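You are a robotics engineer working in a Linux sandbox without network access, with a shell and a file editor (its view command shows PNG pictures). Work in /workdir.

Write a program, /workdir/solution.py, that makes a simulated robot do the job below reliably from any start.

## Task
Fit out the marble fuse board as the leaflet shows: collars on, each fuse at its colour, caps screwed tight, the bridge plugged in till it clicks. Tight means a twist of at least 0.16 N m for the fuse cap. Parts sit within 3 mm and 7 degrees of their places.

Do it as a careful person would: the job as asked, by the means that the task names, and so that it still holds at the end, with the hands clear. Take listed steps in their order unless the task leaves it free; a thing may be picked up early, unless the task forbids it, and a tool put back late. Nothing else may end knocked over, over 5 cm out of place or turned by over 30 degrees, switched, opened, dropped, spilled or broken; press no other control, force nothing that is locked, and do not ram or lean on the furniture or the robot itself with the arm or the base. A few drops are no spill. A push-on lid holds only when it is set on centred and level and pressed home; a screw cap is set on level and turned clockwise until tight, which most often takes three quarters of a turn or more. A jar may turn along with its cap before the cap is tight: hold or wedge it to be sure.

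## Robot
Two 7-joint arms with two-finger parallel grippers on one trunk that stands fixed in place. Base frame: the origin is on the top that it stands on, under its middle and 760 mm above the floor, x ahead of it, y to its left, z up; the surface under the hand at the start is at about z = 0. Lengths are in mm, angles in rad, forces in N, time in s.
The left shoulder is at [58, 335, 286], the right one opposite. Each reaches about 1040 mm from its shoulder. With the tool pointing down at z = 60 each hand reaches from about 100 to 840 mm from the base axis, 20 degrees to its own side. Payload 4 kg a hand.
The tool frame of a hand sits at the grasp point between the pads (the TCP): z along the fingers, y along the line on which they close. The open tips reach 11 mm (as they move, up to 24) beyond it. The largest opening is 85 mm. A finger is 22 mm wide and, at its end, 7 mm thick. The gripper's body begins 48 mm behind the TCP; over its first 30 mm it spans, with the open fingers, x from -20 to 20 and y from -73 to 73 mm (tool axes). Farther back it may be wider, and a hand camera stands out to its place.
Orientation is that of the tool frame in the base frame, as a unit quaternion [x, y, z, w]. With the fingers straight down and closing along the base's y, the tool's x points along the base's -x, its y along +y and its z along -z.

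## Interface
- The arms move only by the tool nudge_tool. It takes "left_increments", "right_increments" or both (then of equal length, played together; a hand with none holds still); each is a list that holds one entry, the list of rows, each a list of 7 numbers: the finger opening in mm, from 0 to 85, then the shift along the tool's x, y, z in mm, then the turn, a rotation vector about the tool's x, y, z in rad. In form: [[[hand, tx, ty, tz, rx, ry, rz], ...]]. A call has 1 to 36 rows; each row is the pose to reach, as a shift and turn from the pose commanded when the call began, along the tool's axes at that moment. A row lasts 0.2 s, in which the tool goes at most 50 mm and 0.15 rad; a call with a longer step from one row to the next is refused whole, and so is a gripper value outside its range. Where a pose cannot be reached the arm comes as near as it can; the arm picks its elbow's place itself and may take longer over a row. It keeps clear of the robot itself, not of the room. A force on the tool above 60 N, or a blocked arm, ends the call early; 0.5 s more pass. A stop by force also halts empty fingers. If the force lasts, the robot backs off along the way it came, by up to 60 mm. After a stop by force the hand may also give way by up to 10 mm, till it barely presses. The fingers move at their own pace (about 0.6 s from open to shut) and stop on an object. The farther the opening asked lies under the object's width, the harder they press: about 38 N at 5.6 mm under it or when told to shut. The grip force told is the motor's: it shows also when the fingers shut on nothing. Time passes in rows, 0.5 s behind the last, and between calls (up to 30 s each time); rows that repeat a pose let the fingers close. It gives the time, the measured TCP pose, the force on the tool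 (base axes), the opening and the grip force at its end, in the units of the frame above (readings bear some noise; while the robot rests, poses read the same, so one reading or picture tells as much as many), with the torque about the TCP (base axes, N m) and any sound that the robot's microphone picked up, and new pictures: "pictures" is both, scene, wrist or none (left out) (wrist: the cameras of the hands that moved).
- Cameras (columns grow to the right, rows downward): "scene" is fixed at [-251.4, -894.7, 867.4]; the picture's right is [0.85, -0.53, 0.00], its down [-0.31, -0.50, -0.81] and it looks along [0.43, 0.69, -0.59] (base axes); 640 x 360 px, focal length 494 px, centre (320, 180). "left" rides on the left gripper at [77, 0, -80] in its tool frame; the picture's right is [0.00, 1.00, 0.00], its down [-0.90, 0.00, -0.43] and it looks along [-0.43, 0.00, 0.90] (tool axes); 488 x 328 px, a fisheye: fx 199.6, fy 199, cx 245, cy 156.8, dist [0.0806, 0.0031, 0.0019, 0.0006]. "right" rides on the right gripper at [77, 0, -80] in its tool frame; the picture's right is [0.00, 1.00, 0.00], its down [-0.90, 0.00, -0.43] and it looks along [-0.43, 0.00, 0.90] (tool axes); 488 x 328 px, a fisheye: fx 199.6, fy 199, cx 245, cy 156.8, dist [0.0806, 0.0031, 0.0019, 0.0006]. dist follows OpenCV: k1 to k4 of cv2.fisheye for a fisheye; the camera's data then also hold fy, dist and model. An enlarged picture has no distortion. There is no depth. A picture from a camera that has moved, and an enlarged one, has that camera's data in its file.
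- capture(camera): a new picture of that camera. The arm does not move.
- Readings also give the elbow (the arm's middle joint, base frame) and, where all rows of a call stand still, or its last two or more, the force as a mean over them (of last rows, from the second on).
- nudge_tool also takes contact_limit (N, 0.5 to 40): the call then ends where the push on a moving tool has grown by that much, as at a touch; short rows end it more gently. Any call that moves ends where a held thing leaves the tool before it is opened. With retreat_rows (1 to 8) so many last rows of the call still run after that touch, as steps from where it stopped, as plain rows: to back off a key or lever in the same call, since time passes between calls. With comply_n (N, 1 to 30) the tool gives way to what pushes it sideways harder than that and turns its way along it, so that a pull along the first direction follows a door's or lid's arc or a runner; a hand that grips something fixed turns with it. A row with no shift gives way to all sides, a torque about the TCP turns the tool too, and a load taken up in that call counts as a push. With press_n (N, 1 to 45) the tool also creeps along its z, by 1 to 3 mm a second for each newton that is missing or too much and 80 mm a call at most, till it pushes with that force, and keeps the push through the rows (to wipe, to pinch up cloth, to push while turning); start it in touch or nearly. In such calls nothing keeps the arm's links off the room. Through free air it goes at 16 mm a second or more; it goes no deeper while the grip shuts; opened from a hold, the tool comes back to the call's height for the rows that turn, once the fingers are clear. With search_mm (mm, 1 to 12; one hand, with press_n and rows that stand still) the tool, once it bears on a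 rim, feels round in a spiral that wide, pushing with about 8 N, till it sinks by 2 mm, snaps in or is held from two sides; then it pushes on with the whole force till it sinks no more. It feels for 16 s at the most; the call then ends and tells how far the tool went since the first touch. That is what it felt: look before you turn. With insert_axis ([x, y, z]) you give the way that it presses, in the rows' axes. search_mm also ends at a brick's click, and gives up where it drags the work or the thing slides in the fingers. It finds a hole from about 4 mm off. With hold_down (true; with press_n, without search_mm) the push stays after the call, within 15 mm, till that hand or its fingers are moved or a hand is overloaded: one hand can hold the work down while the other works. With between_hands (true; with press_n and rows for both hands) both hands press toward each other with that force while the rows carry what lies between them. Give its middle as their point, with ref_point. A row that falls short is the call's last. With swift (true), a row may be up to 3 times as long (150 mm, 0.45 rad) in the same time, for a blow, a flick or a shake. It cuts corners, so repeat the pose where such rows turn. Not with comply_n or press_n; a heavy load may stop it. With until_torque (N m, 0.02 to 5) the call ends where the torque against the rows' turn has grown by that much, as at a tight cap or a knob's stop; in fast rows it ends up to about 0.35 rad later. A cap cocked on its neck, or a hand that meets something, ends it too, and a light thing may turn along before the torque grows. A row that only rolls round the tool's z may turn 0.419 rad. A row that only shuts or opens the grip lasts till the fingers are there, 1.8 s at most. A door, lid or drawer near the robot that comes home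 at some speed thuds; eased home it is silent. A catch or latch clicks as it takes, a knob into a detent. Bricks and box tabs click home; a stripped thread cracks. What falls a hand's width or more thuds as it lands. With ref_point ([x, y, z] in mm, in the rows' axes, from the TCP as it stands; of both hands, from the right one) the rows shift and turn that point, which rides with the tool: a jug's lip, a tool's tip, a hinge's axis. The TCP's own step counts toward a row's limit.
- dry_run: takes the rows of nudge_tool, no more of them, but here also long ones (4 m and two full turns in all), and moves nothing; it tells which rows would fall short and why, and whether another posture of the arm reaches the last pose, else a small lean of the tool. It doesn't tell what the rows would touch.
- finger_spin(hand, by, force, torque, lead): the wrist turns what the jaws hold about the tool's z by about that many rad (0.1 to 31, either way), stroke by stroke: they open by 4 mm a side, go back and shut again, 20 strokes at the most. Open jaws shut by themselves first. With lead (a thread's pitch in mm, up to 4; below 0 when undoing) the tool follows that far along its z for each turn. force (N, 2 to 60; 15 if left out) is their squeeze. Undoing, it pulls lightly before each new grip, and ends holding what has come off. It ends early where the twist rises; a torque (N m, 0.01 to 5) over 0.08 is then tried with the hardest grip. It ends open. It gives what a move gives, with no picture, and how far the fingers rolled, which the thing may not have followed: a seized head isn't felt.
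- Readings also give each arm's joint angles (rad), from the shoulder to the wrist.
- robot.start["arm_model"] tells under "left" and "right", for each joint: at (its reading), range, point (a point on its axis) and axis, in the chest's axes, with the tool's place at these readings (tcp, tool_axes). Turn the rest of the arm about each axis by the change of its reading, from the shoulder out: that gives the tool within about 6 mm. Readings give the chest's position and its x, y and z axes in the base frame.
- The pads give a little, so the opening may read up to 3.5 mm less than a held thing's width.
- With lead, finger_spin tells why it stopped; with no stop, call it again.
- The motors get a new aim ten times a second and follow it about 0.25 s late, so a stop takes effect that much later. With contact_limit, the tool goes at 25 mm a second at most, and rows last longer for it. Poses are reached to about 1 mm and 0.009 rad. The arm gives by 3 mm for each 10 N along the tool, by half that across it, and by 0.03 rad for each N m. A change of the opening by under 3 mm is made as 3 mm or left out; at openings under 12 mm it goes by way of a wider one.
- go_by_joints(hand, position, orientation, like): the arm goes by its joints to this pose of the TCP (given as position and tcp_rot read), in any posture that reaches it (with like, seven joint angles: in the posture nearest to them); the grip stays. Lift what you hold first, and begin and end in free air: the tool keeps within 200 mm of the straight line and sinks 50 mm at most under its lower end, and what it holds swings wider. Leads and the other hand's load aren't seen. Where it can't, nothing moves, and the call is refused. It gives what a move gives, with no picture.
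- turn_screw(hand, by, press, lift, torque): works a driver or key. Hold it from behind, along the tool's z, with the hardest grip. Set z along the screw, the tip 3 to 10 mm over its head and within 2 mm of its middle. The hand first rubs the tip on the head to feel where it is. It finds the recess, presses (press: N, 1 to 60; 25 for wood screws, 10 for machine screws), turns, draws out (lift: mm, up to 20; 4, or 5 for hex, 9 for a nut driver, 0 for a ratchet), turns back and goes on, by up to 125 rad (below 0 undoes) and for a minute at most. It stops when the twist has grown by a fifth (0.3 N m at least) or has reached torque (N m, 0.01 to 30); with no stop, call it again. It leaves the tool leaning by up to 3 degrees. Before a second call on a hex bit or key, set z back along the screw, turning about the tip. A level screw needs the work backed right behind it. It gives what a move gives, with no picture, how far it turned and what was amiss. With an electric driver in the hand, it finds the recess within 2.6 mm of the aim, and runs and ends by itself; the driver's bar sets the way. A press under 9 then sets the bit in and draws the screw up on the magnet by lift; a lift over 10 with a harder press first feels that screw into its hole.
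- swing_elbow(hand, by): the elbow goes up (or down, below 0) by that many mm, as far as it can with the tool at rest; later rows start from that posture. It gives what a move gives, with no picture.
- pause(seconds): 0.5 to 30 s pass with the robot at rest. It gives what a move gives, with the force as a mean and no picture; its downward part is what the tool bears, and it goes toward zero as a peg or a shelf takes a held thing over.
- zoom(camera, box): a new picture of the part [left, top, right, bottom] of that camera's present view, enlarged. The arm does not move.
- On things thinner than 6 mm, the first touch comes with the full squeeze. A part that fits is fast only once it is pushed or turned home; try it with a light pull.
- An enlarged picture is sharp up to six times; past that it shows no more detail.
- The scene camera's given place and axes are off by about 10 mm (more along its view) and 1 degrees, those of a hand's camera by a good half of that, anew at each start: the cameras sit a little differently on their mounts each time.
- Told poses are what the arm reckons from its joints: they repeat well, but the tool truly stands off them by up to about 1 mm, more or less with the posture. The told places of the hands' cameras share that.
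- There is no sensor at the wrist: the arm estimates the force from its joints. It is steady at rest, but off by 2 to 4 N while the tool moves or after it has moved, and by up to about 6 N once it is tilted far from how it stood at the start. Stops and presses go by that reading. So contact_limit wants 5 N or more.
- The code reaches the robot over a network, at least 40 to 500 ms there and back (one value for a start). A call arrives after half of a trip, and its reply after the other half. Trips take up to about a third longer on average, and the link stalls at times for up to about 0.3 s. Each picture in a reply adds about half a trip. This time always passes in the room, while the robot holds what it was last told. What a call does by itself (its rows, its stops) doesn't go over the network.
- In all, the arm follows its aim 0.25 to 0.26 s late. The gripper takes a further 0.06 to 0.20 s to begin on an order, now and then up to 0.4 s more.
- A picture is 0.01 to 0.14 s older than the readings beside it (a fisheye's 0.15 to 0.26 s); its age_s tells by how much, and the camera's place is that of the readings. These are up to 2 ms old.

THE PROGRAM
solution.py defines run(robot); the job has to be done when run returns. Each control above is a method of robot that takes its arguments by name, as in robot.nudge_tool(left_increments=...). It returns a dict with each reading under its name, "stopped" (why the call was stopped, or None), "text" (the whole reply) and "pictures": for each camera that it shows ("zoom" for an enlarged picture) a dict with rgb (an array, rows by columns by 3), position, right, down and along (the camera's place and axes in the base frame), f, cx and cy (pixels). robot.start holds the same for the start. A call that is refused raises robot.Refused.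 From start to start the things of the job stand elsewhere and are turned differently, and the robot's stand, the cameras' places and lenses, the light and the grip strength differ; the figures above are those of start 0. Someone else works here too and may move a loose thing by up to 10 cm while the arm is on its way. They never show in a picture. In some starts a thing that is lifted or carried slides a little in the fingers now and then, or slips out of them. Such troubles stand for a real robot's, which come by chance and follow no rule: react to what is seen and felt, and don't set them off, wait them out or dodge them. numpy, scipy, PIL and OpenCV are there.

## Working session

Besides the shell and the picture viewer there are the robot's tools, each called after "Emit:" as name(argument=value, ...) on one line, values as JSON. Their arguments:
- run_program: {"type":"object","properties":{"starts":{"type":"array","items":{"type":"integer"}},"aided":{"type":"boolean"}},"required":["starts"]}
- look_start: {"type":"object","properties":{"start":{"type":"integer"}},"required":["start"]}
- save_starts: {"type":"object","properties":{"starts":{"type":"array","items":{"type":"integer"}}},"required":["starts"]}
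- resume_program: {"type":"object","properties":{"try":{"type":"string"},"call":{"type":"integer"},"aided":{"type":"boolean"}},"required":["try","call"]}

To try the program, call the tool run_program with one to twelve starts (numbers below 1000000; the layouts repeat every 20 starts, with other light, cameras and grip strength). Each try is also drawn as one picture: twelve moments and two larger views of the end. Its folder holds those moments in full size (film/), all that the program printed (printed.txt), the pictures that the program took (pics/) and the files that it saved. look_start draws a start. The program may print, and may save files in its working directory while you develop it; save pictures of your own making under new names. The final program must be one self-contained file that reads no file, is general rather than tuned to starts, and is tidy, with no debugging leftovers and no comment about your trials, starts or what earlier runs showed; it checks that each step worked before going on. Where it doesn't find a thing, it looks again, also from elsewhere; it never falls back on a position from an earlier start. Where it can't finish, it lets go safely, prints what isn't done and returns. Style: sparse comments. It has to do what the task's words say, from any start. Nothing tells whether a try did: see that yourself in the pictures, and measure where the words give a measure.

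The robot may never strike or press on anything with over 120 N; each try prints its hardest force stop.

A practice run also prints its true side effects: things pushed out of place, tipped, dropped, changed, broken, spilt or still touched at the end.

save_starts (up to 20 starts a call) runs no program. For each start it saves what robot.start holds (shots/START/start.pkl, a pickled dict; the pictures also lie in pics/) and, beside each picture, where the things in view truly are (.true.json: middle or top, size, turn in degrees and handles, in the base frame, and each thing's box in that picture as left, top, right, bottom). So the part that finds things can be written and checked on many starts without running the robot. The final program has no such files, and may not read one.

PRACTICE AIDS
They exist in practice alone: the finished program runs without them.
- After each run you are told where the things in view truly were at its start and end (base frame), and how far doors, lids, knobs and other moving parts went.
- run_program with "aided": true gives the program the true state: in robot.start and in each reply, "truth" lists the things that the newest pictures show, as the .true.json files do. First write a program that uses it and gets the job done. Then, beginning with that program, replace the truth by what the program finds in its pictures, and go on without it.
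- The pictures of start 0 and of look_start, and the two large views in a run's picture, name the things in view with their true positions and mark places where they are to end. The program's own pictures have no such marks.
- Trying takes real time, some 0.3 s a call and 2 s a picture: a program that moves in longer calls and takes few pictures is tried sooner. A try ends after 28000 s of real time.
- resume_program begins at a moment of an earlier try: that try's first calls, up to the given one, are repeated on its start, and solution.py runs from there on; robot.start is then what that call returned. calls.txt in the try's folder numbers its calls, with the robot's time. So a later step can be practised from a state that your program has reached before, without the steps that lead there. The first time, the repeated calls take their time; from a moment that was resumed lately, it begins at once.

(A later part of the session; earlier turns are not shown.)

```bash
cd /workdir; cat src/c_find.py
```

```text
# ---------------------------------------------------------------- finding

class Scene:
    """The board, the wooden plates, the loose parts and the parts that are fitted."""

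    def __init__(self, robot):
        self.robot = robot
        self.board = None
        self.plates = []
        self.loose = []
        self.fitted = {}

    def things(self, but=None, board=True, loose=True):
        things = [*self.plates, *[(part.solid, part.pose) for part in self.loose if loose and part is not but]]
        things += [(MODELS[kind], self.board @ seat) for kind, seat in self.fitted.values()]
        return things + [(BOARD, self.board)] if board and self.board is not None else things

    def ground(self, points):
        """Height of what a loose part would rest on at these places."""
        height = np.zeros(len(points))
        slabs = [(solid.boxes[0], pose) for solid, pose in self.plates + [(BOARD, self.board)] if pose is not None]
        for slab, pose in slabs:
            inside = np.all(np.abs(apply(inv(pose), points)[:, :2]) < slab[3:5], 1)
            height[inside] = slab[5]
        return height


class Part:
    def __init__(self, kind, pose, score):
        self.kind, self.pose, self.score = kind, pose, score
        self.solid = MODELS[kind]

    @property
    def middle(self):
        return apply(self.pose, self.solid.middle)


@functools.lru_cache(maxsize=None)
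def stances(kind):
    """The ways in which a part can rest on z = 0, with its middle above the origin."""
    solid = MODELS[kind]
    upright, upturned, lying = np.eye(4), turn(X * np.pi), turn(X * np.pi / 2)
    ways = {'collar': [(upright, 1, 1), (lying, 6, 2)],
            'bridge': [(upright, 9, 2), (lying, 18, 1), (upturned, 6, 2), (turn(Y * np.pi / 2), 12, 1)]}
    poses = []
    for way, count, fold in ways.get(kind, [(upright, 1, 1), (upturned, 1, 1), (lying, 16, 1)]):
        pose = way @ shift(*-solid.middle)
        pose = shift(z=-apply(pose, solid.edges[:, :3])[:, 2].min()) @ pose
        poses += [turn(Z * 2 * np.pi * k / count / fold) @ pose for k in range(count)]
    return np.array(poses)


def plan_of(view, height, pitch):
    """Places on a level grid that the view shows clear of the hands, their pixels, and the grid's shape."""
    x, y = np.meshgrid(np.arange(20, 720, pitch), np.arange(-720, 720, pitch), indexing='ij')
    places = np.stack([x, y, 0 * x + height], -1).astype(float)
    pixels = view.project(places)
    seen = view.shows(pixels)
    seen[seen] = np.isinf(cast_all(view.hands, view.eye, unit(places[seen] - view.eye))[0])
    return places, pixels, seen


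def chance_plan(view, height, pitch):
    places, pixels, seen = plan_of(view, height, pitch)
    chances = np.zeros((*seen.shape, STUFFS), np.float32)
    chances[seen] = view.chances(pixels[seen])
    return places, chances


def blobs(places, mask, least, most):
    marks, count = ndimage.label(mask)
    sizes = np.bincount(marks.ravel())
    return [places[marks == k] for k in range(1, count + 1) if least <= sizes[k] <= most]


def find_board(views, others):
    """Starts from the row of coloured labels; any two of them fix the board."""
    guesses = []
    for view in views:
        places, chances = chance_plan(view, 20, 3)
        labels = [(SOCKETS[colour][0], blob.mean(0)) for colour, paint in PAINT.items()
                  for blob in blobs(places, ndimage.gaussian_filter(chances[..., paint], 1) > 0.35, 55, 260)]
        for (x_a, a), (x_b, b) in itertools.combinations(labels, 2):
            if x_b > x_a and abs(norm(b - a) - (x_b - x_a)) < 16:
                pose = shift(*(a + b)[:2] / 2) @ turn(Z * np.arctan2(*(b - a)[1::-1])) @ shift(-(x_a + x_b) / 2, 58)
                guesses.append((view.likeness(BOARD, pose, others, 40), pose, view))
    best = 0.0, None
    for _, pose, view in sorted(guesses, key=lambda g: -g[0])[:4]:
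        pose, support = fit(BOARD, pose, [view], others, ROUGHLY_FLAT, reach=12)
        best = max(best, (support * view.likeness(BOARD, pose, others, 40), pose), key=lambda b: b[0])
    return levelled(best[1]) if best[0] > 0.15 else None


def levelled(pose):
    return shift(*pose[:2, 3]) @ turn(Z * np.arctan2(pose[1, 0], pose[0, 0]))


def find_plates(view, others):
    places, chances = chance_plan(view, 10, 3)
    wood = ndimage.binary_opening(chances[..., WOOD] + chances[..., BRASS] > 0.5, iterations=1)
    found = []
    for blob in blobs(places, ndimage.binary_closing(wood, iterations=2), 1500, 5000):
        centre, sides, angle = cv2.minAreaRect(blob[:, :2].astype(np.float32))
        if not np.allclose(sorted(sides), (150, 230), atol=28):
            continue
        pose = shift(*centre) @ turn(Z * np.radians(angle + 90 * (sides[0] > sides[1])))
        pose, support = fit(Solid(PLATE, pitch=4.0), pose, [view], others, FLAT, reach=12)
        tries = [(solid, levelled(pose) @ turn(Z * half)) for solid in PLATES for half in (0, np.pi)]
        scores = [block_contrast(view, *t) for t in tries]
        found.append((support, tries[np.argmax(scores)]))
    return found


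def block_contrast(view, solid, pose):
    """The block on a plate is of a redder wood than the plate around it."""
    places = np.array([(x, y, 10.0) for x in range(-70, 71, 4) for y in range(-110, 111, 4)])
    block = solid.boxes[1]
    gap = np.max(np.maximum(block[:2] - places[:, :2], places[:, :2] - block[3:5]), 1)
    places[gap < 0, 2] = block[5]
    pixels = view.project(apply(pose, places))
    colours = np.log(view.colours(pixels) + 12)
    redness = colours @ (1, -1.35, 0.35)
    wood = view.shows(pixels) & (view.chances(pixels)[:, WOOD] > 0.4)
    top, around = redness[wood & (gap < -1)], redness[wood & (gap > 6) & (gap < 30)]
    if min(len(top), len(around)) < 8:
        return 0.0
    return (np.mean(top[:, None] > around + 0.015) - 0.5) * len(top) ** 0.25


class Search:
    """Looks in one view for what the known things do not explain."""

    def __init__(self, view, scene, known=()):
        self.view, self.scene = view, scene
        self.others = [*scene.things(loose=False), *known, *scene.robot]
        pure = view.camera.chances(view.rgb)
        self.chances = pure @ LOOKS.T
        self.light = view.rgb.mean(2)
        grid = np.stack(np.meshgrid(*[np.arange(2, n + 2, 4.0) for n in view.size]), -1)
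        rays = view.rays(grid.reshape(-1, 2))
        far, stuff, which = (a.reshape(grid.shape[:2]) for a in cast_all([*view.hands, *self.others], view.eye, rays))
        grow = lambda a: a.repeat(4, 0).repeat(4, 1)[:view.size[1], :view.size[0]]
        self.far = grow(far)
        self.masked = grow(ndimage.binary_dilation((which >= 0) & (which < len(view.hands)), iterations=2))
        stuff = grow(np.where(which < 0, TABLE, stuff))
        usual = np.take_along_axis(self.chances, stuff[..., None], 2)[..., 0]
        bare = pure[..., TABLE] + pure[..., WOOD] + 0.8 * pure[..., BRASS]
        self.plain = np.clip(np.where(np.isin(stuff, (TABLE, WOOD)), bare, usual + (stuff == OTHER_STUFF)), 0, 1)

    def cells(self, pixels):
        cells = np.clip(pixels + 0.5, 0, self.view.size - 1).astype(int)
        return cells[..., 1], cells[..., 0]

    def scores(self, solid, pose, moves, count=20):
        """For each move: how well the colours in and around the solid's outline agree with it."""
        view = self.view
        corners = view.project(apply(pose, solid.edges[:, :3]))
        margin = 6 * view.f / norm(pose[:3, 3] - view.eye)
        grid = np.stack(np.meshgrid(*np.linspace(corners.min(0) - margin, corners.max(0) + margin, count).T), -1)
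        grid = grid.reshape(-1, 2)
        far, stuff = solid.cast(apply(inv(pose), view.eye), view.rays(grid) @ pose[:3, :3])
        inside = np.isfinite(far)
        around = ndimage.binary_dilation(inside.reshape(count, count), iterations=count // 7).ravel() & ~inside
        pixels = grid + (view.project(pose[:3, 3] + moves) - view.project(pose[:3, 3]))[:, None]
        cells = self.cells(pixels)
        free = view.shows(pixels, 0) & ~self.masked[cells]
        seen = free & inside & (self.far[cells] > far - 3)
        match, plain = self.chances[(*cells, stuff)], self.plain[cells]
        mean = lambda value, where: np.sum(value * where, 1) / (where.sum(1) + 1e-6)
        total, weights = 0.0, 1e-6
        for s in np.unique(stuff[inside]):
            where = seen & (stuff == s)
            weight, agree = where.sum(1) ** 0.4, mean(match, where)
            if s == GLASS:
                light = self.light[cells]
                agree = np.clip(6 - 6 * mean(light, where) / (mean(light, seen & ~where) + 1), 0, 1)
            total, weights = total + weight * np.log(0.04 + agree), weights + weight
        whole = np.minimum(1, 1.3 * mean(free, inside[None])) * np.minimum(1, 3 * mean(seen, inside[None]))
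        new = np.minimum(1, 1.6 * mean(1 - plain, seen))
        return np.exp(total / weights) * mean(plain, free & around) * whole ** 2 * new

    def seeds(self, key, near, within):
        places, pixels, seen = plan_of(self.view, 28, 3)
        cells = self.cells(pixels)
        odd = np.where(seen & ~self.masked[cells], 1 - self.plain[cells], 0)
        wide = ndimage.distance_transform_edt(odd > 0.5) > 11
        wide = ndimage.binary_propagation(wide, mask=ndimage.binary_opening(odd > 0.5, iterations=4))
        plan = odd * self.chances[(*cells, key)] * ~ndimage.binary_dilation(wide, iterations=4)
        if near is not None:
            plan *= norm(places[..., :2] - near[:2], axis=2) < within
        plan = ndimage.uniform_filter(plan, 7) * (ndimage.maximum_filter(plan, 7) > 0.5)
        for _ in range(16):
            cell = np.unravel_index(plan.argmax(), plan.shape)
            if plan[cell] < (0.22 if key in (DARK, WHITE) else 0.05):
                return
            plan[norm(places - places[cell], axis=2) < 27] = 0
            yield places[cell]

    def parts(self, kinds, near=None, within=None):
        """All parts of these kinds that the view shows, the surest first."""
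        moves = np.array([(x, y, 0.0) for x in np.arange(-21, 22, 3.5) for y in np.arange(-21, 22, 3.5)])
        found = []
        for kind in kinds:
            solid, guesses, tried = MODELS[kind], [], []
            for seed in self.seeds(KEY_STUFF[kind], near, within):
                base = shift(*seed[:2], self.scene.ground(seed[None])[0])
                for pose in base @ stances(kind):
                    score = self.scores(solid, pose, moves, 14)
                    guesses.append((score.max() * self.odds(kind, pose) ** 2, shift(*moves[score.argmax()]) @ pose))
            for score, pose in sorted(guesses, key=lambda g: -g[0]):
                rivals = [(s, t) for s, t in tried if norm(apply(t, solid.middle) - apply(pose, solid.middle)) < 24]
                if score > 0.16 and len(rivals) < 4 and all(score > 0.6 * s and t[:3, 2] @ pose[:3, 2] < 0.9 for s, t in rivals):
                    tried.append((score, pose))
                    found.append(self.settle(kind, pose, thorough=False))
        kept = []
        for part in sorted(found, key=lambda p: -p.score):
            if part.score > SURE and all(norm(part.middle - k.middle) > 26 for k in kept):
                kept.append(part)
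        return kept

    def settle(self, kind, pose, thorough=True):
        """Fits a loose part from a rough pose: flat on its ground or, at an edge, propped on it."""
        solid = MODELS[kind]
        middle = apply(pose, solid.middle)
        ring = 0.7 * solid.radius * np.array([(np.cos(a), np.sin(a), 0) for a in np.arange(12) * np.pi / 6])
        heights = self.scene.ground(middle + ring)
        up = np.abs(pose[2, :3]).argmax()
        flat = nudged(shift(*middle), np.r_[0, 0, 0, np.cross(pose[:3, up] * np.sign(pose[2, up]), Z)]) @ pose
        lowest = apply(flat, solid.edges[:, :3])[:, 2].min()
        starts = [(level, np.zeros(3), 0.025) for level in set(heights if thorough else self.scene.ground(middle[None]))]
        if len(starts) > 1:
            rise = unit(ring.T @ (heights - heights.mean()))
            starts.append((heights.min() + 0.6 * np.ptp(heights), 0.22 * np.cross(rise, Z), 0.1))
        found = []
        for level, lean, doubt in starts:
            sight = middle - self.view.eye
            start = nudged(shift(*middle), np.r_[sight * (level - lowest) / sight[2], lean]) @ flat
            fitted, support = fit(solid, start, [self.view], self.others, (5, 5, 40 * doubt, doubt, doubt, 0.25))
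            found.append(Part(kind, fitted, self.judge(kind, fitted, support)))
        return max(found, key=lambda part: part.score)

    def judge(self, kind, pose, support):
        colours = self.scores(MODELS[kind], pose, np.zeros((1, 3)), 36)[0]
        return float(np.sqrt(support * colours)) * self.odds(kind, pose)

    def odds(self, kind, pose):
        """Lower for a way of resting that a part seldom keeps."""
        if kind == 'collar':
            return 1.0 if abs(pose[2, 2]) > 0.7 else 0.7
        if kind == 'bridge':
            holders = [apply(p, s.boxes[1, :6].reshape(2, 3).mean(0)) for s, p in self.scene.plates]
            holders += [apply(self.scene.board, np.r_[PLUG, 0])] if self.scene.board is not None else []
            held = pose[2, 2] > 0.7 and any(norm((h - pose[:3, 3])[:2]) < 25 for h in holders)
            return 1.0 if held or abs(pose[2, 1]) > 0.7 else 0.7
        return 0.8 if kind != 'cap' and pose[2, 2] < -0.7 else 1.0
```

```bash
cd /workdir; cat dev/load.py dev/exp_lib.py dev/exp_phys.py; cat summ.py; nproc; free -g
```

```text
import pickle,glob,sys,time,os,json
def load_src(*names):
    for n in names: exec(compile(open(f'/workdir/src/{n}.py').read(),n,'exec'),globals())
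load_src('a_head','b_solid','b_things','b_colours','c_see','c_find')
np.set_printoptions(suppress=True,precision=2,linewidth=170)
def shots(run):
    return [pickle.load(open(f,'rb')) for f in sorted(glob.glob(run+'/shot*.pkl'))]
RUNS=sorted(glob.glob('/workdir/runs/00[67]_*'))
RUNS2=['/workdir/runs/009_start35','/workdir/runs/009_start75']
def mont(ims,cols,out='/workdir/pics/m.png',sc=1):
    ims=[cv2.resize(i,None,fx=sc,fy=sc,interpolation=cv2.INTER_AREA if sc<1 else cv2.INTER_CUBIC) for i in ims]
    H=max(i.shape[0] for i in ims); W=max(i.shape[1] for i in ims)
    M=np.zeros(((len(ims)+cols-1)//cols*H,cols*W,3),np.uint8)
    for k,i in enumerate(ims): M[k//cols*H:k//cols*H+i.shape[0],k%cols*W:k%cols*W+i.shape[1]]=i
    cv2.imwrite(out,M[...,::-1])
def views_of(run,cal=True):
    S=shots(run); cams={}
    C=pickle.load(open('/workdir/dev/cal.pkl','rb')) if cal and os.path.exists('/workdir/dev/cal.pkl') else {}
    for s in S:
        h=s['hand']
        if h not in cams:
            cams[h]=Camera(s['mount'])
            if (run,h) in C: cams[h].mount,cams[h].white,_=C[run,h]
        s['view']=View(s['pic'],cams[h],s['tool'],[(hand_model(round(s['width'])),s['tool']),(hand_model(85),s['other'])])
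        s['board']=C[run,h][2] if (run,h) in C else None
    return S,cams
def true_board(S):
    t=[t for s in S for t in s['truth'] if t['name']=='marble fuse board'][0]
    return shift(*t['centre'][:2],0)@turn(Z*np.radians(t['yaw']))
def draw(v,things,others=(),sc=2,crop=None):
    im=cv2.resize(np.clip(v.rgb*200/v.camera.white,0,255).astype(np.uint8),None,fx=sc,fy=sc,interpolation=cv2.INTER_CUBIC)
    allp=[]
    for solid,pose in things:
        e=Edges(v,solid,pose,[o for o in others if o[1] is not pose],1.5)
        if not e.count: continue
        off,w=e.match(pose,0.3); allp.append(e.start)
        for p,o,n,ww in zip(e.start,off,e.normal,w):
            cv2.circle(im,tuple(((p+.5)*sc*16-8).astype(int)),16,(0,255,255) if ww>0.4 else (255,0,255),-1,cv2.LINE_AA,4)
    if crop and allp:
        p=(np.concatenate(allp)+.5)*sc; c=(p.min(0)+p.max(0))/2; r=(p.max(0)-p.min(0)).max()*0.62+4
        im=cv2.resize(cv2.getRectSubPix(im,(int(2*r),int(2*r)),tuple(map(float,c))),(crop,crop),interpolation=cv2.INTER_AREA)
    return im
KIND={'socket collar':'collar','fuse cap':'cap','two pin bridge':'bridge','green fuse':'green fuse','red fuse':'red fuse','blue fuse':'blue fuse'}
HEIGHT={'collar':18,'cap':36,'bridge':42,'green fuse':50,'red fuse':50,'blue fuse':50}
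def true_pose(t):
    k=KIND[t['name']]
    if t['tilt']>3 and t['tilt']<177: return None
    return shift(*t['centre'])@turn(Z*np.radians(t['yaw']))@turn(X*np.pi*(t['tilt']>90))@shift(0,0,-HEIGHT[k]/2)
def true_plates(S):
    out={}
    for s in S:
        for t in s['truth']:
            if t['name'] in('fuse rack','cap board'): out[t['name']]=(PLATES[t['name']=='cap board'],shift(*t['centre'][:2],0)@turn(Z*np.radians(t['yaw']+90)))
    return list(out.values())
def true_parts(s):
    return [(KIND[t['name']],true_pose(t),t) for t in s['truth'] if t['name'] in KIND]
ROBOT=[(ARM_BASE,shift(60,330)),(ARM_BASE,shift(60,-330)),(ARM_BASE,shift(0,0))]

import pickle, time
class Dev:
    def __init__(s, robot):
        s.r = robot; s.last = robot.start; s.grip = {'left': 85., 'right': 85.}; s.n = 0
        s.arm = {h: Arm(robot.start, h) for h in HANDS}
        s.mount = {}
        for h in HANDS:
            c = robot.start['pictures'][h]; T = shift(*c['position']); T[:3, :3] = np.stack([c['right'], c['down'], c['along']], 1)
            s.mount[h] = inv(s.pose(h)) @ T
    def pose(s, h):
        T = shift(*s.last[h + '_position']); T[:3, :3] = Rotation.from_quat(s.last[h + '_tcp_rot']).as_matrix(); return T
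    def q(s, h): return np.array(s.last[h + '_joint angles'])
    def goto(s, h, Ts, sw=(0, -0.3, 0.3, -0.55, 0.55)):
        Ts = np.array(Ts).reshape(-1, 4, 4)
        TT = np.repeat(Ts, len(sw), 0); S = np.tile(sw, len(Ts)).astype(float)
        q, room = s.arm[h].solve(TT, S)
        cost = np.abs(S) + 0.2 * np.abs(q - s.q(h)).sum(1) + 100 * (room < 0.12) + 5 * np.maximum(0, 0.3 - room) + 0.02 * (np.arange(len(TT)) // len(sw))
        k = cost.argmin()
        if room[k] < 0.05: print('unreachable', h, Ts[0][:3, 3]); return False
        t0 = s.last['t']; q0 = s.q(h)
        try:
            s.last = s.r.go_by_joints(hand=h, position=TT[k][:3, 3].tolist(), orientation=Rotation.from_matrix(TT[k][:3, :3]).as_quat().tolist(), like=q[k].tolist())
        except s.r.Refused as e:
            print('REFUSED', h, e, q0, q[k].round(2)); return False
        D = inv(TT[k]) @ s.pose(h)
        print('goto', h, TT[k][:3, 3].round(), 'dq', (q[k] - q0).round(2), 'qerr', np.abs(s.q(h) - q[k]).max().round(3), 'err', D[:3, 3].round(1), norm(rotvec(D)).round(3), 'dt', round(s.last['t'] - t0, 1), s.last['stopped'])
        return True
    def fingers(s, h, w):
        s.grip[h] = w
        s.last = s.r.nudge_tool(**{h + '_increments': [[[w, 0, 0, 0, 0, 0, 0]] * 3]})
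    def cam_poses(s, h, P, dist, yaws, lean, aim=0.0):
        out = []
        for y in yaws:
            T = downward(y, lean); C = T @ s.mount[h]
            d = C[:3, :3] @ np.array([0, -np.sin(aim), np.cos(aim)])
            out.append(shift(*(np.array(P, float) - dist * d - C[:3, 3])) @ T)
        return out
    def shot(s, h, P, half, tag='', box=None):
        c = s.r.start['pictures'][h]
        if box is None:
            v = apply(inv(s.pose(h) @ s.mount[h]), np.array(P, float))
            r = np.hypot(v[0], v[1]) + 1e-9; t = np.arctan2(r, v[2]); k = c['dist']
            u = v[:2] / r * t * (1 + k[0] * t**2 + k[1] * t**4) * c['f'] + [c['cx'], c['cy']]
            w = max(30, c['f'] * half / norm(v))
            box = [max(0, u[0] - w), max(0, u[1] - w), min(488, u[0] + w), min(328, u[1] + w)]
        r = s.r.zoom(camera=h, box=[int(round(b)) for b in box])
        s.n += 1
        with open('shot%03d.pkl' % s.n, 'wb') as f:
            pickle.dump(dict(pic=r['pictures']['zoom'], truth=r.get('truth'), tool=s.pose(h), mount=s.mount[h], hand=h, tag=tag, width=s.last[h + '_width'], other=s.pose(OTHER[h]), aim=P), f)
        return r
    def swivel(s, h):
        a = s.arm[h]; P, A, T = a.forward(s.q(h)[None]); reach = P[0, 5] - a.shoulder; side = unit(np.cross(Z, reach)); up = np.cross(unit(reach), side); e = P[0, 3] - a.shoulder
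        return np.arctan2(e @ side, e @ up)
    def plan(s, h, Ts):
        sw = (0, -0.3, 0.3, -0.55, 0.55)
        Ts = np.array(Ts).reshape(-1, 4, 4)
        TT = np.repeat(Ts, len(sw), 0); S = np.tile(sw, len(Ts)).astype(float)
        q, room = s.arm[h].solve(TT, S)
        cost = np.abs(S - s.swivel(h)) + 0.5 * np.abs(q - s.q(h)).max(1) + 100 * (room < 0.12) + 5 * np.maximum(0, 0.3 - room) + 0.02 * (np.arange(len(TT)) // len(sw))
        k = cost.argmin()
        if room[k] < 0.05: print('unreachable', h, Ts[0][:3, 3]); return None
        u = np.linspace(0, 1, 121)
        T = s.arm[h].forward(s.q(h) + u[:, None] * (q[k] - s.q(h)))[2]
        T[:, 2, 3] = np.maximum(T[:, 2, 3], T[0, 2, 3] + u * (T[-1, 2, 3] - T[0, 2, 3]))
        T[-1] = TT[k]; T[0] = s.pose(h)
        D = inv(T[:-1]) @ T[1:]
        c = np.r_[0, np.cumsum(np.maximum(norm(D[:, :3, 3], axis=1) / 42, norm(rotvec(D), axis=1) / 0.128))]
        n = int(np.ceil(c[-1]))
        return T[np.minimum(120, np.searchsorted(c, np.arange(1, n + 1) * c[-1] / n))], q[k], S[k]
    def travel(s, **goals):
        plans = {h: s.plan(h, T) for h, T in goals.items()}
        if any(p is None for p in plans.values()): return False
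        n = max(len(p[0]) for p in plans.values()); t0 = s.last['t']
        for a in range(0, n, 20):
            kw = {}
            for h, p in plans.items():
                D = inv(s.pose(h)) @ p[0][np.minimum(np.arange(a, min(n, a + 20)), len(p[0]) - 1)]
                kw[h + '_increments'] = [np.c_[np.full(len(D), s.grip[h]), D[:, :3, 3], rotvec(D)].tolist()]
            s.last = s.r.nudge_tool(**kw)
            if s.last['stopped']: print('STOP', s.last['stopped']); return False
        for h, p in plans.items():
            D = inv(p[0][-1]) @ s.pose(h)
            print('travel', h, p[0][-1][:3, 3].round(), 'rows', n, 'dt', round(s.last['t'] - t0, 1), 'err', D[:3, 3].round(1), norm(rotvec(D)).round(3), 'sw', p[2], round(s.swivel(h), 2), 'q', s.q(h))
        return True

import sys, os
def reach(w): return 11 + np.sqrt(57.15**2 - (37.6 - (85 - w) / 2)**2) - 43.04
def line(g, h, T, step=30, w=None, hold=0, **kw):
    if w is not None: g.grip[h] = w
    D = inv(g.pose(h)) @ T; v = rotvec(D); n = int(max(1, np.ceil(norm(D[:3, 3]) / step), np.ceil(norm(v) / 0.13)))
    rows = [[g.grip[h], *(D[:3, 3] * k / n), *(v * k / n)] for k in list(range(1, n + 1)) + [n] * hold]
    t0 = g.last['t']
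    g.last = g.r.nudge_tool(**{h + '_increments': [rows]}, **kw)
    E = g.pose(h)[:3, 3] - T[:3, 3]
    print('  line', h, kw, 'pos', g.pose(h)[:3, 3].round(1), 'err', E.round(1), 'F', g.last[h + '_force'], 'T', g.last[h + '_torque'], 'w', g.last[h + '_width'], g.last[h + '_gripper_force'], 'dt', round(g.last['t'] - t0, 1), g.last['stopped'])
    extra = [l for l in g.last['text'].split('\n') if not l.startswith(('left_', 'right_', 'chest', 't:'))]
    if extra: print('     TEXT', extra)
def grip(g, h, w):
    g.grip[h] = w
    g.last = g.r.nudge_tool(**{h + '_increments': [[[w, 0, 0, 0, 0, 0, 0]]]})
    print('  grip', h, w, '->', g.last[h + '_width'], g.last[h + '_gripper_force'], 'F', g.last[h + '_force'], g.last['t'])
def still(g, h, n, **kw):
    t0 = g.last['t']
    g.last = g.r.nudge_tool(**{h + '_increments': [[[g.grip[h], 0, 0, 0, 0, 0, 0]] * n]}, **kw)
    print('  still', kw, 'pos', g.pose(h)[:3, 3].round(1), 'F', g.last[h + '_force'], 'T', g.last[h + '_torque'], 'dt', round(g.last['t'] - t0, 1), g.last['stopped'])
    print('     TEXT', [l for l in g.last['text'].split('\n') if not l.startswith(('left_', 'right_', 'chest', 't:'))])
def show(r, P):
    for t in r['truth']:
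        if 'size' in t and norm(np.array(t['centre'][:2]) - P[:2]) < 30 and t['size'][0] < 60: print('    truth', t['name'], t['centre'], t['yaw'], t['tilt'], t['foot_top_z'])
def run(robot):
    sys.stdout = open('log.txt', 'w', buffering=1)
    print(os.getcwd())
    g = Dev(robot)
    f = robot.start['pictures']['scene']['position']
    var = int(np.argmin([norm(np.array(f) - k) for k in KEYS]))
    off = np.array([0, 1.5, 3, 0][var]) * X; lean = [0, 0.3, 0, 0][var]
    print('variant', var)
    th = {}
    def note(r):
        for t in r['truth']: th[(t['name'], tuple(t['centre']))] = t
    note(robot.start)
    B = [t for k, t in th.items() if k[0] == 'marble fuse board'][0]
    BP = shift(*B['centre'][:2], 0) @ turn(Z * np.radians(B['yaw']))
    socks = [apply(BP, np.array([x, -16., 0])) for x in (-69, 0, 69)]
    def pick(h, t, tip, d, opening, yaws=(0, 0.3, -0.3), squeeze=0):
        c = np.array(t['centre'])
        g.grip[h] = opening
        Ts = [shift(c[0], c[1], tip + 11 * np.sin(lean)) @ downward(y, lean) @ shift(0, 0, -reach(d) - 80) for y in yaws]
        g.travel(**{h: Ts})
        T = Ts[int(np.argmin([norm(rotvec(inv(T) @ g.pose(h))) for T in Ts]))]
        r = g.shot(h, c, 60, 'near ' + t['name'])
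        n = min([u for u in r['truth'] if u['name'] == t['name']], key=lambda u: norm(np.array(u['centre']) - c))
        if norm(np.array(n['centre']) - c) > 1: print('MOVED', c, n['centre'])
        T = shift(*(np.array(n['centre']) - c)) @ T
        line(g, h, T @ shift(0, 0, 60))
        line(g, h, T @ shift(0, 0, 80), step=10)
        grip(g, h, squeeze)
        grasp = inv(g.pose(h)) @ shift(*n['centre'])
        line(g, h, shift(0, 0, 90) @ g.pose(h))
        return inv(T @ shift(0, 0, 80)) @ shift(*n['centre'])
    def over(h, grasp, P, z, name, yaws=(0, 0.3, -0.3, 0.6, -0.6)):
        Ts = [shift(P[0], P[1], z) @ turn(Z * y) @ inv(grasp) for y in yaws]
        g.travel(**{h: Ts})
        T = Ts[int(np.argmin([norm(rotvec(inv(T) @ g.pose(h))) for T in Ts]))]
        line(g, h, T)
        show(g.shot(h, np.array([P[0], P[1], z - 15]), 75, 'over ' + name), P)
        return T
    def leave(h, P, w, name):
        grip(g, h, w)
        line(g, h, g.pose(h) @ shift(0, 0, -80))
        show(g.shot(h, np.array([P[0], P[1], 50]), 75, 'placed ' + name), P)
    h = 'left'
    for t, S in zip([t for k, t in th.items() if k[0] == 'socket collar'], socks):
        print('COLLAR', t['centre'], S.round(1))
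        G = pick(h, t, 14, 50, 66)
        T = over(h, G, S + off, 60 + 9 + 10, 'collar')
        line(g, h, shift(0, 0, -45) @ T, step=10, contact_limit=8)
        if var == 2 and g.pose(h)[2, 3] > T[2, 3] - 20:
            still(g, h, 3, press_n=10, search_mm=5)
        show(g.shot(h, np.array([*S[:2], 50]), 75, 'down collar'), S)
        leave(h, S, 60, 'collar')
    for col, S in zip(('green', 'red', 'blue'), socks):
        t = [t for k, t in th.items() if k[0] == col + ' fuse'][0]
        print('FUSE', t['centre'], S.round(1))
        G = pick(h, t, 45, 22, 40)
        T = over(h, G, S + off, 60 + 25 + 8, 'fuse')
        line(g, h, shift(0, 0, -45) @ T, step=10, contact_limit=8)
        show(g.shot(h, np.array([*S[:2], 70]), 75, 'down fuse'), S)
        leave(h, S, 34, 'fuse')
    g.shot(h, np.array(B['centre']), 130, 'board done')
    g.travel(left=g.cam_poses('left', (340, 330, 0), 330, [0, 0.3, -0.3], 0.44))
    h = 'right'
    for n, (t, S) in enumerate(zip([t for k, t in th.items() if k[0] == 'fuse cap'], socks)):
        print('CAP', t['centre'], S.round(1))
        G = pick(h, t, 28, 38, 54)
        T = over(h, G, S + off, 82 + 18 + 6, 'cap')
        line(g, h, shift(0, 0, -40) @ T, step=10, contact_limit=8)
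        if var == 2 and n: still(g, h, 3, press_n=10, search_mm=5)
        r = g.shot(h, np.array([*S[:2], 70]), 75, 'down cap'); show(r, S)
        if lean:
            leave(h, S, 52, 'cap')
            top = [u for u in r['truth'] if u['name'] == 'fuse cap' and norm(np.array(u['centre'][:2]) - S[:2]) < 20][0]['foot_top_z'][1]
            T = shift(S[0], S[1], top - 18 + reach(38)) @ downward(0)
            line(g, h, T @ shift(0, 0, -40)); line(g, h, T, step=10); grip(g, h, 0)
        if var == 3:
            for k in range(6):
                g.last = robot.nudge_tool(right_increments=[[[0, 0, 0, 0, 0, 0, 0.2 * j] for j in range(1, 11)]], press_n=5, until_torque=0.25)
                print('  turn', g.pose(h)[:3, 3], g.q(h)[6], g.last['right_force'], g.last['right_torque'], g.last['t'], g.last['stopped'])
                show(g.shot(h, np.array([*S[:2], 70]), 75, 'turn cap'), S)
                if g.last['stopped']: break
                grip(g, h, 50); line(g, h, g.pose(h) @ turn(-2 * Z)); grip(g, h, 0)
        else:
            for k in range(3):
                t0 = g.last['t']
                g.last = robot.finger_spin(hand=h, by=12, force=[25, 25, 40][n], torque=[0.25, 0.35, 0.5][n], lead=[2, 3, 2][n])
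                print('  spin', g.pose(h)[:3, 3], g.q(h)[6], g.last['right_force'], g.last['right_torque'], g.last['right_width'], round(g.last['t'] - t0, 1), g.last['stopped'])
                text = [l for l in g.last['text'].split('\n') if not l.startswith(('left_', 'right_', 'chest', 't:'))]
                print('     TEXT', text, [k for k in g.last if k not in robot.start])
                g.grip[h] = 50
                show(g.shot(h, np.array([*S[:2], 70]), 75, 'turn cap'), S)
                if g.last['stopped'] or 'twist' in ' '.join(text): break
        leave(h, S, 52, 'cap')
    t = [t for k, t in th.items() if k[0] == 'two pin bridge'][0]
    S = apply(BP, np.array([69., 48, 0]))
    print('BRIDGE', t['centre'], S.round(1))
    y = np.radians(t['yaw']); y = y + np.pi * (y < 0)
    G = pick(h, t, 38, 18, 36, yaws=[y])
    by = np.radians(B['yaw'] - t['yaw'])
    T = over(h, G, S + off * 0.7, 40 + 21 + 8, 'bridge', yaws=[by, by + np.pi])
    line(g, h, shift(0, 0, -22) @ T, step=10, contact_limit=8)
    show(g.shot(h, np.array([*S[:2], 50]), 75, 'down bridge'), S)
    if var in (1, 2):
        still(g, h, 3, press_n=15, search_mm=4, insert_axis=(-g.pose(h)[2, :3]).tolist())
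    for p in (15, 25, 35, 45):
        still(g, h, 6, press_n=p, insert_axis=(-g.pose(h)[2, :3]).tolist())
        show(g.shot(h, np.array([*S[:2], 50]), 75, 'press bridge'), S)
        if 'click' in g.last['text']: break
    leave(h, S, 36, 'bridge')
    g.travel(right=g.cam_poses('right', B['centre'], 240, [0, 0.3, -0.3], 0.3, 0.15))
    r = g.shot(h, np.array(B['centre']), 130, 'board done')
    for t in r['truth']: print(t)
import json,pickle,glob,sys
for s in range(20):
    th={}
    for c in ['scene','right','left']:
        for t in json.load(open(f'shots/{s}/pics/000_{c}.true.json'))['things']:
            th[(t['name'],tuple(t['centre']))]=t
    st=pickle.load(open(f'shots/{s}/start.pkl','rb'))
    print('== start',s,'L',st['left_position'],st['left_tcp_rot'],'R',st['right_position'],st['right_tcp_rot'],'chest',st['chest position'],'cam',st['pictures']['scene']['position'])
    for k in sorted(th):
        t=th[k]
        print('   ',t['name'],t['centre'],t.get('size'),t.get('yaw'),t.get('tilt'),t.get('foot_top_z'))
2
               total        used        free      shared  buff/cache   available
Mem:               3           0           3           0           0           3
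Swap:              0           0           0
```

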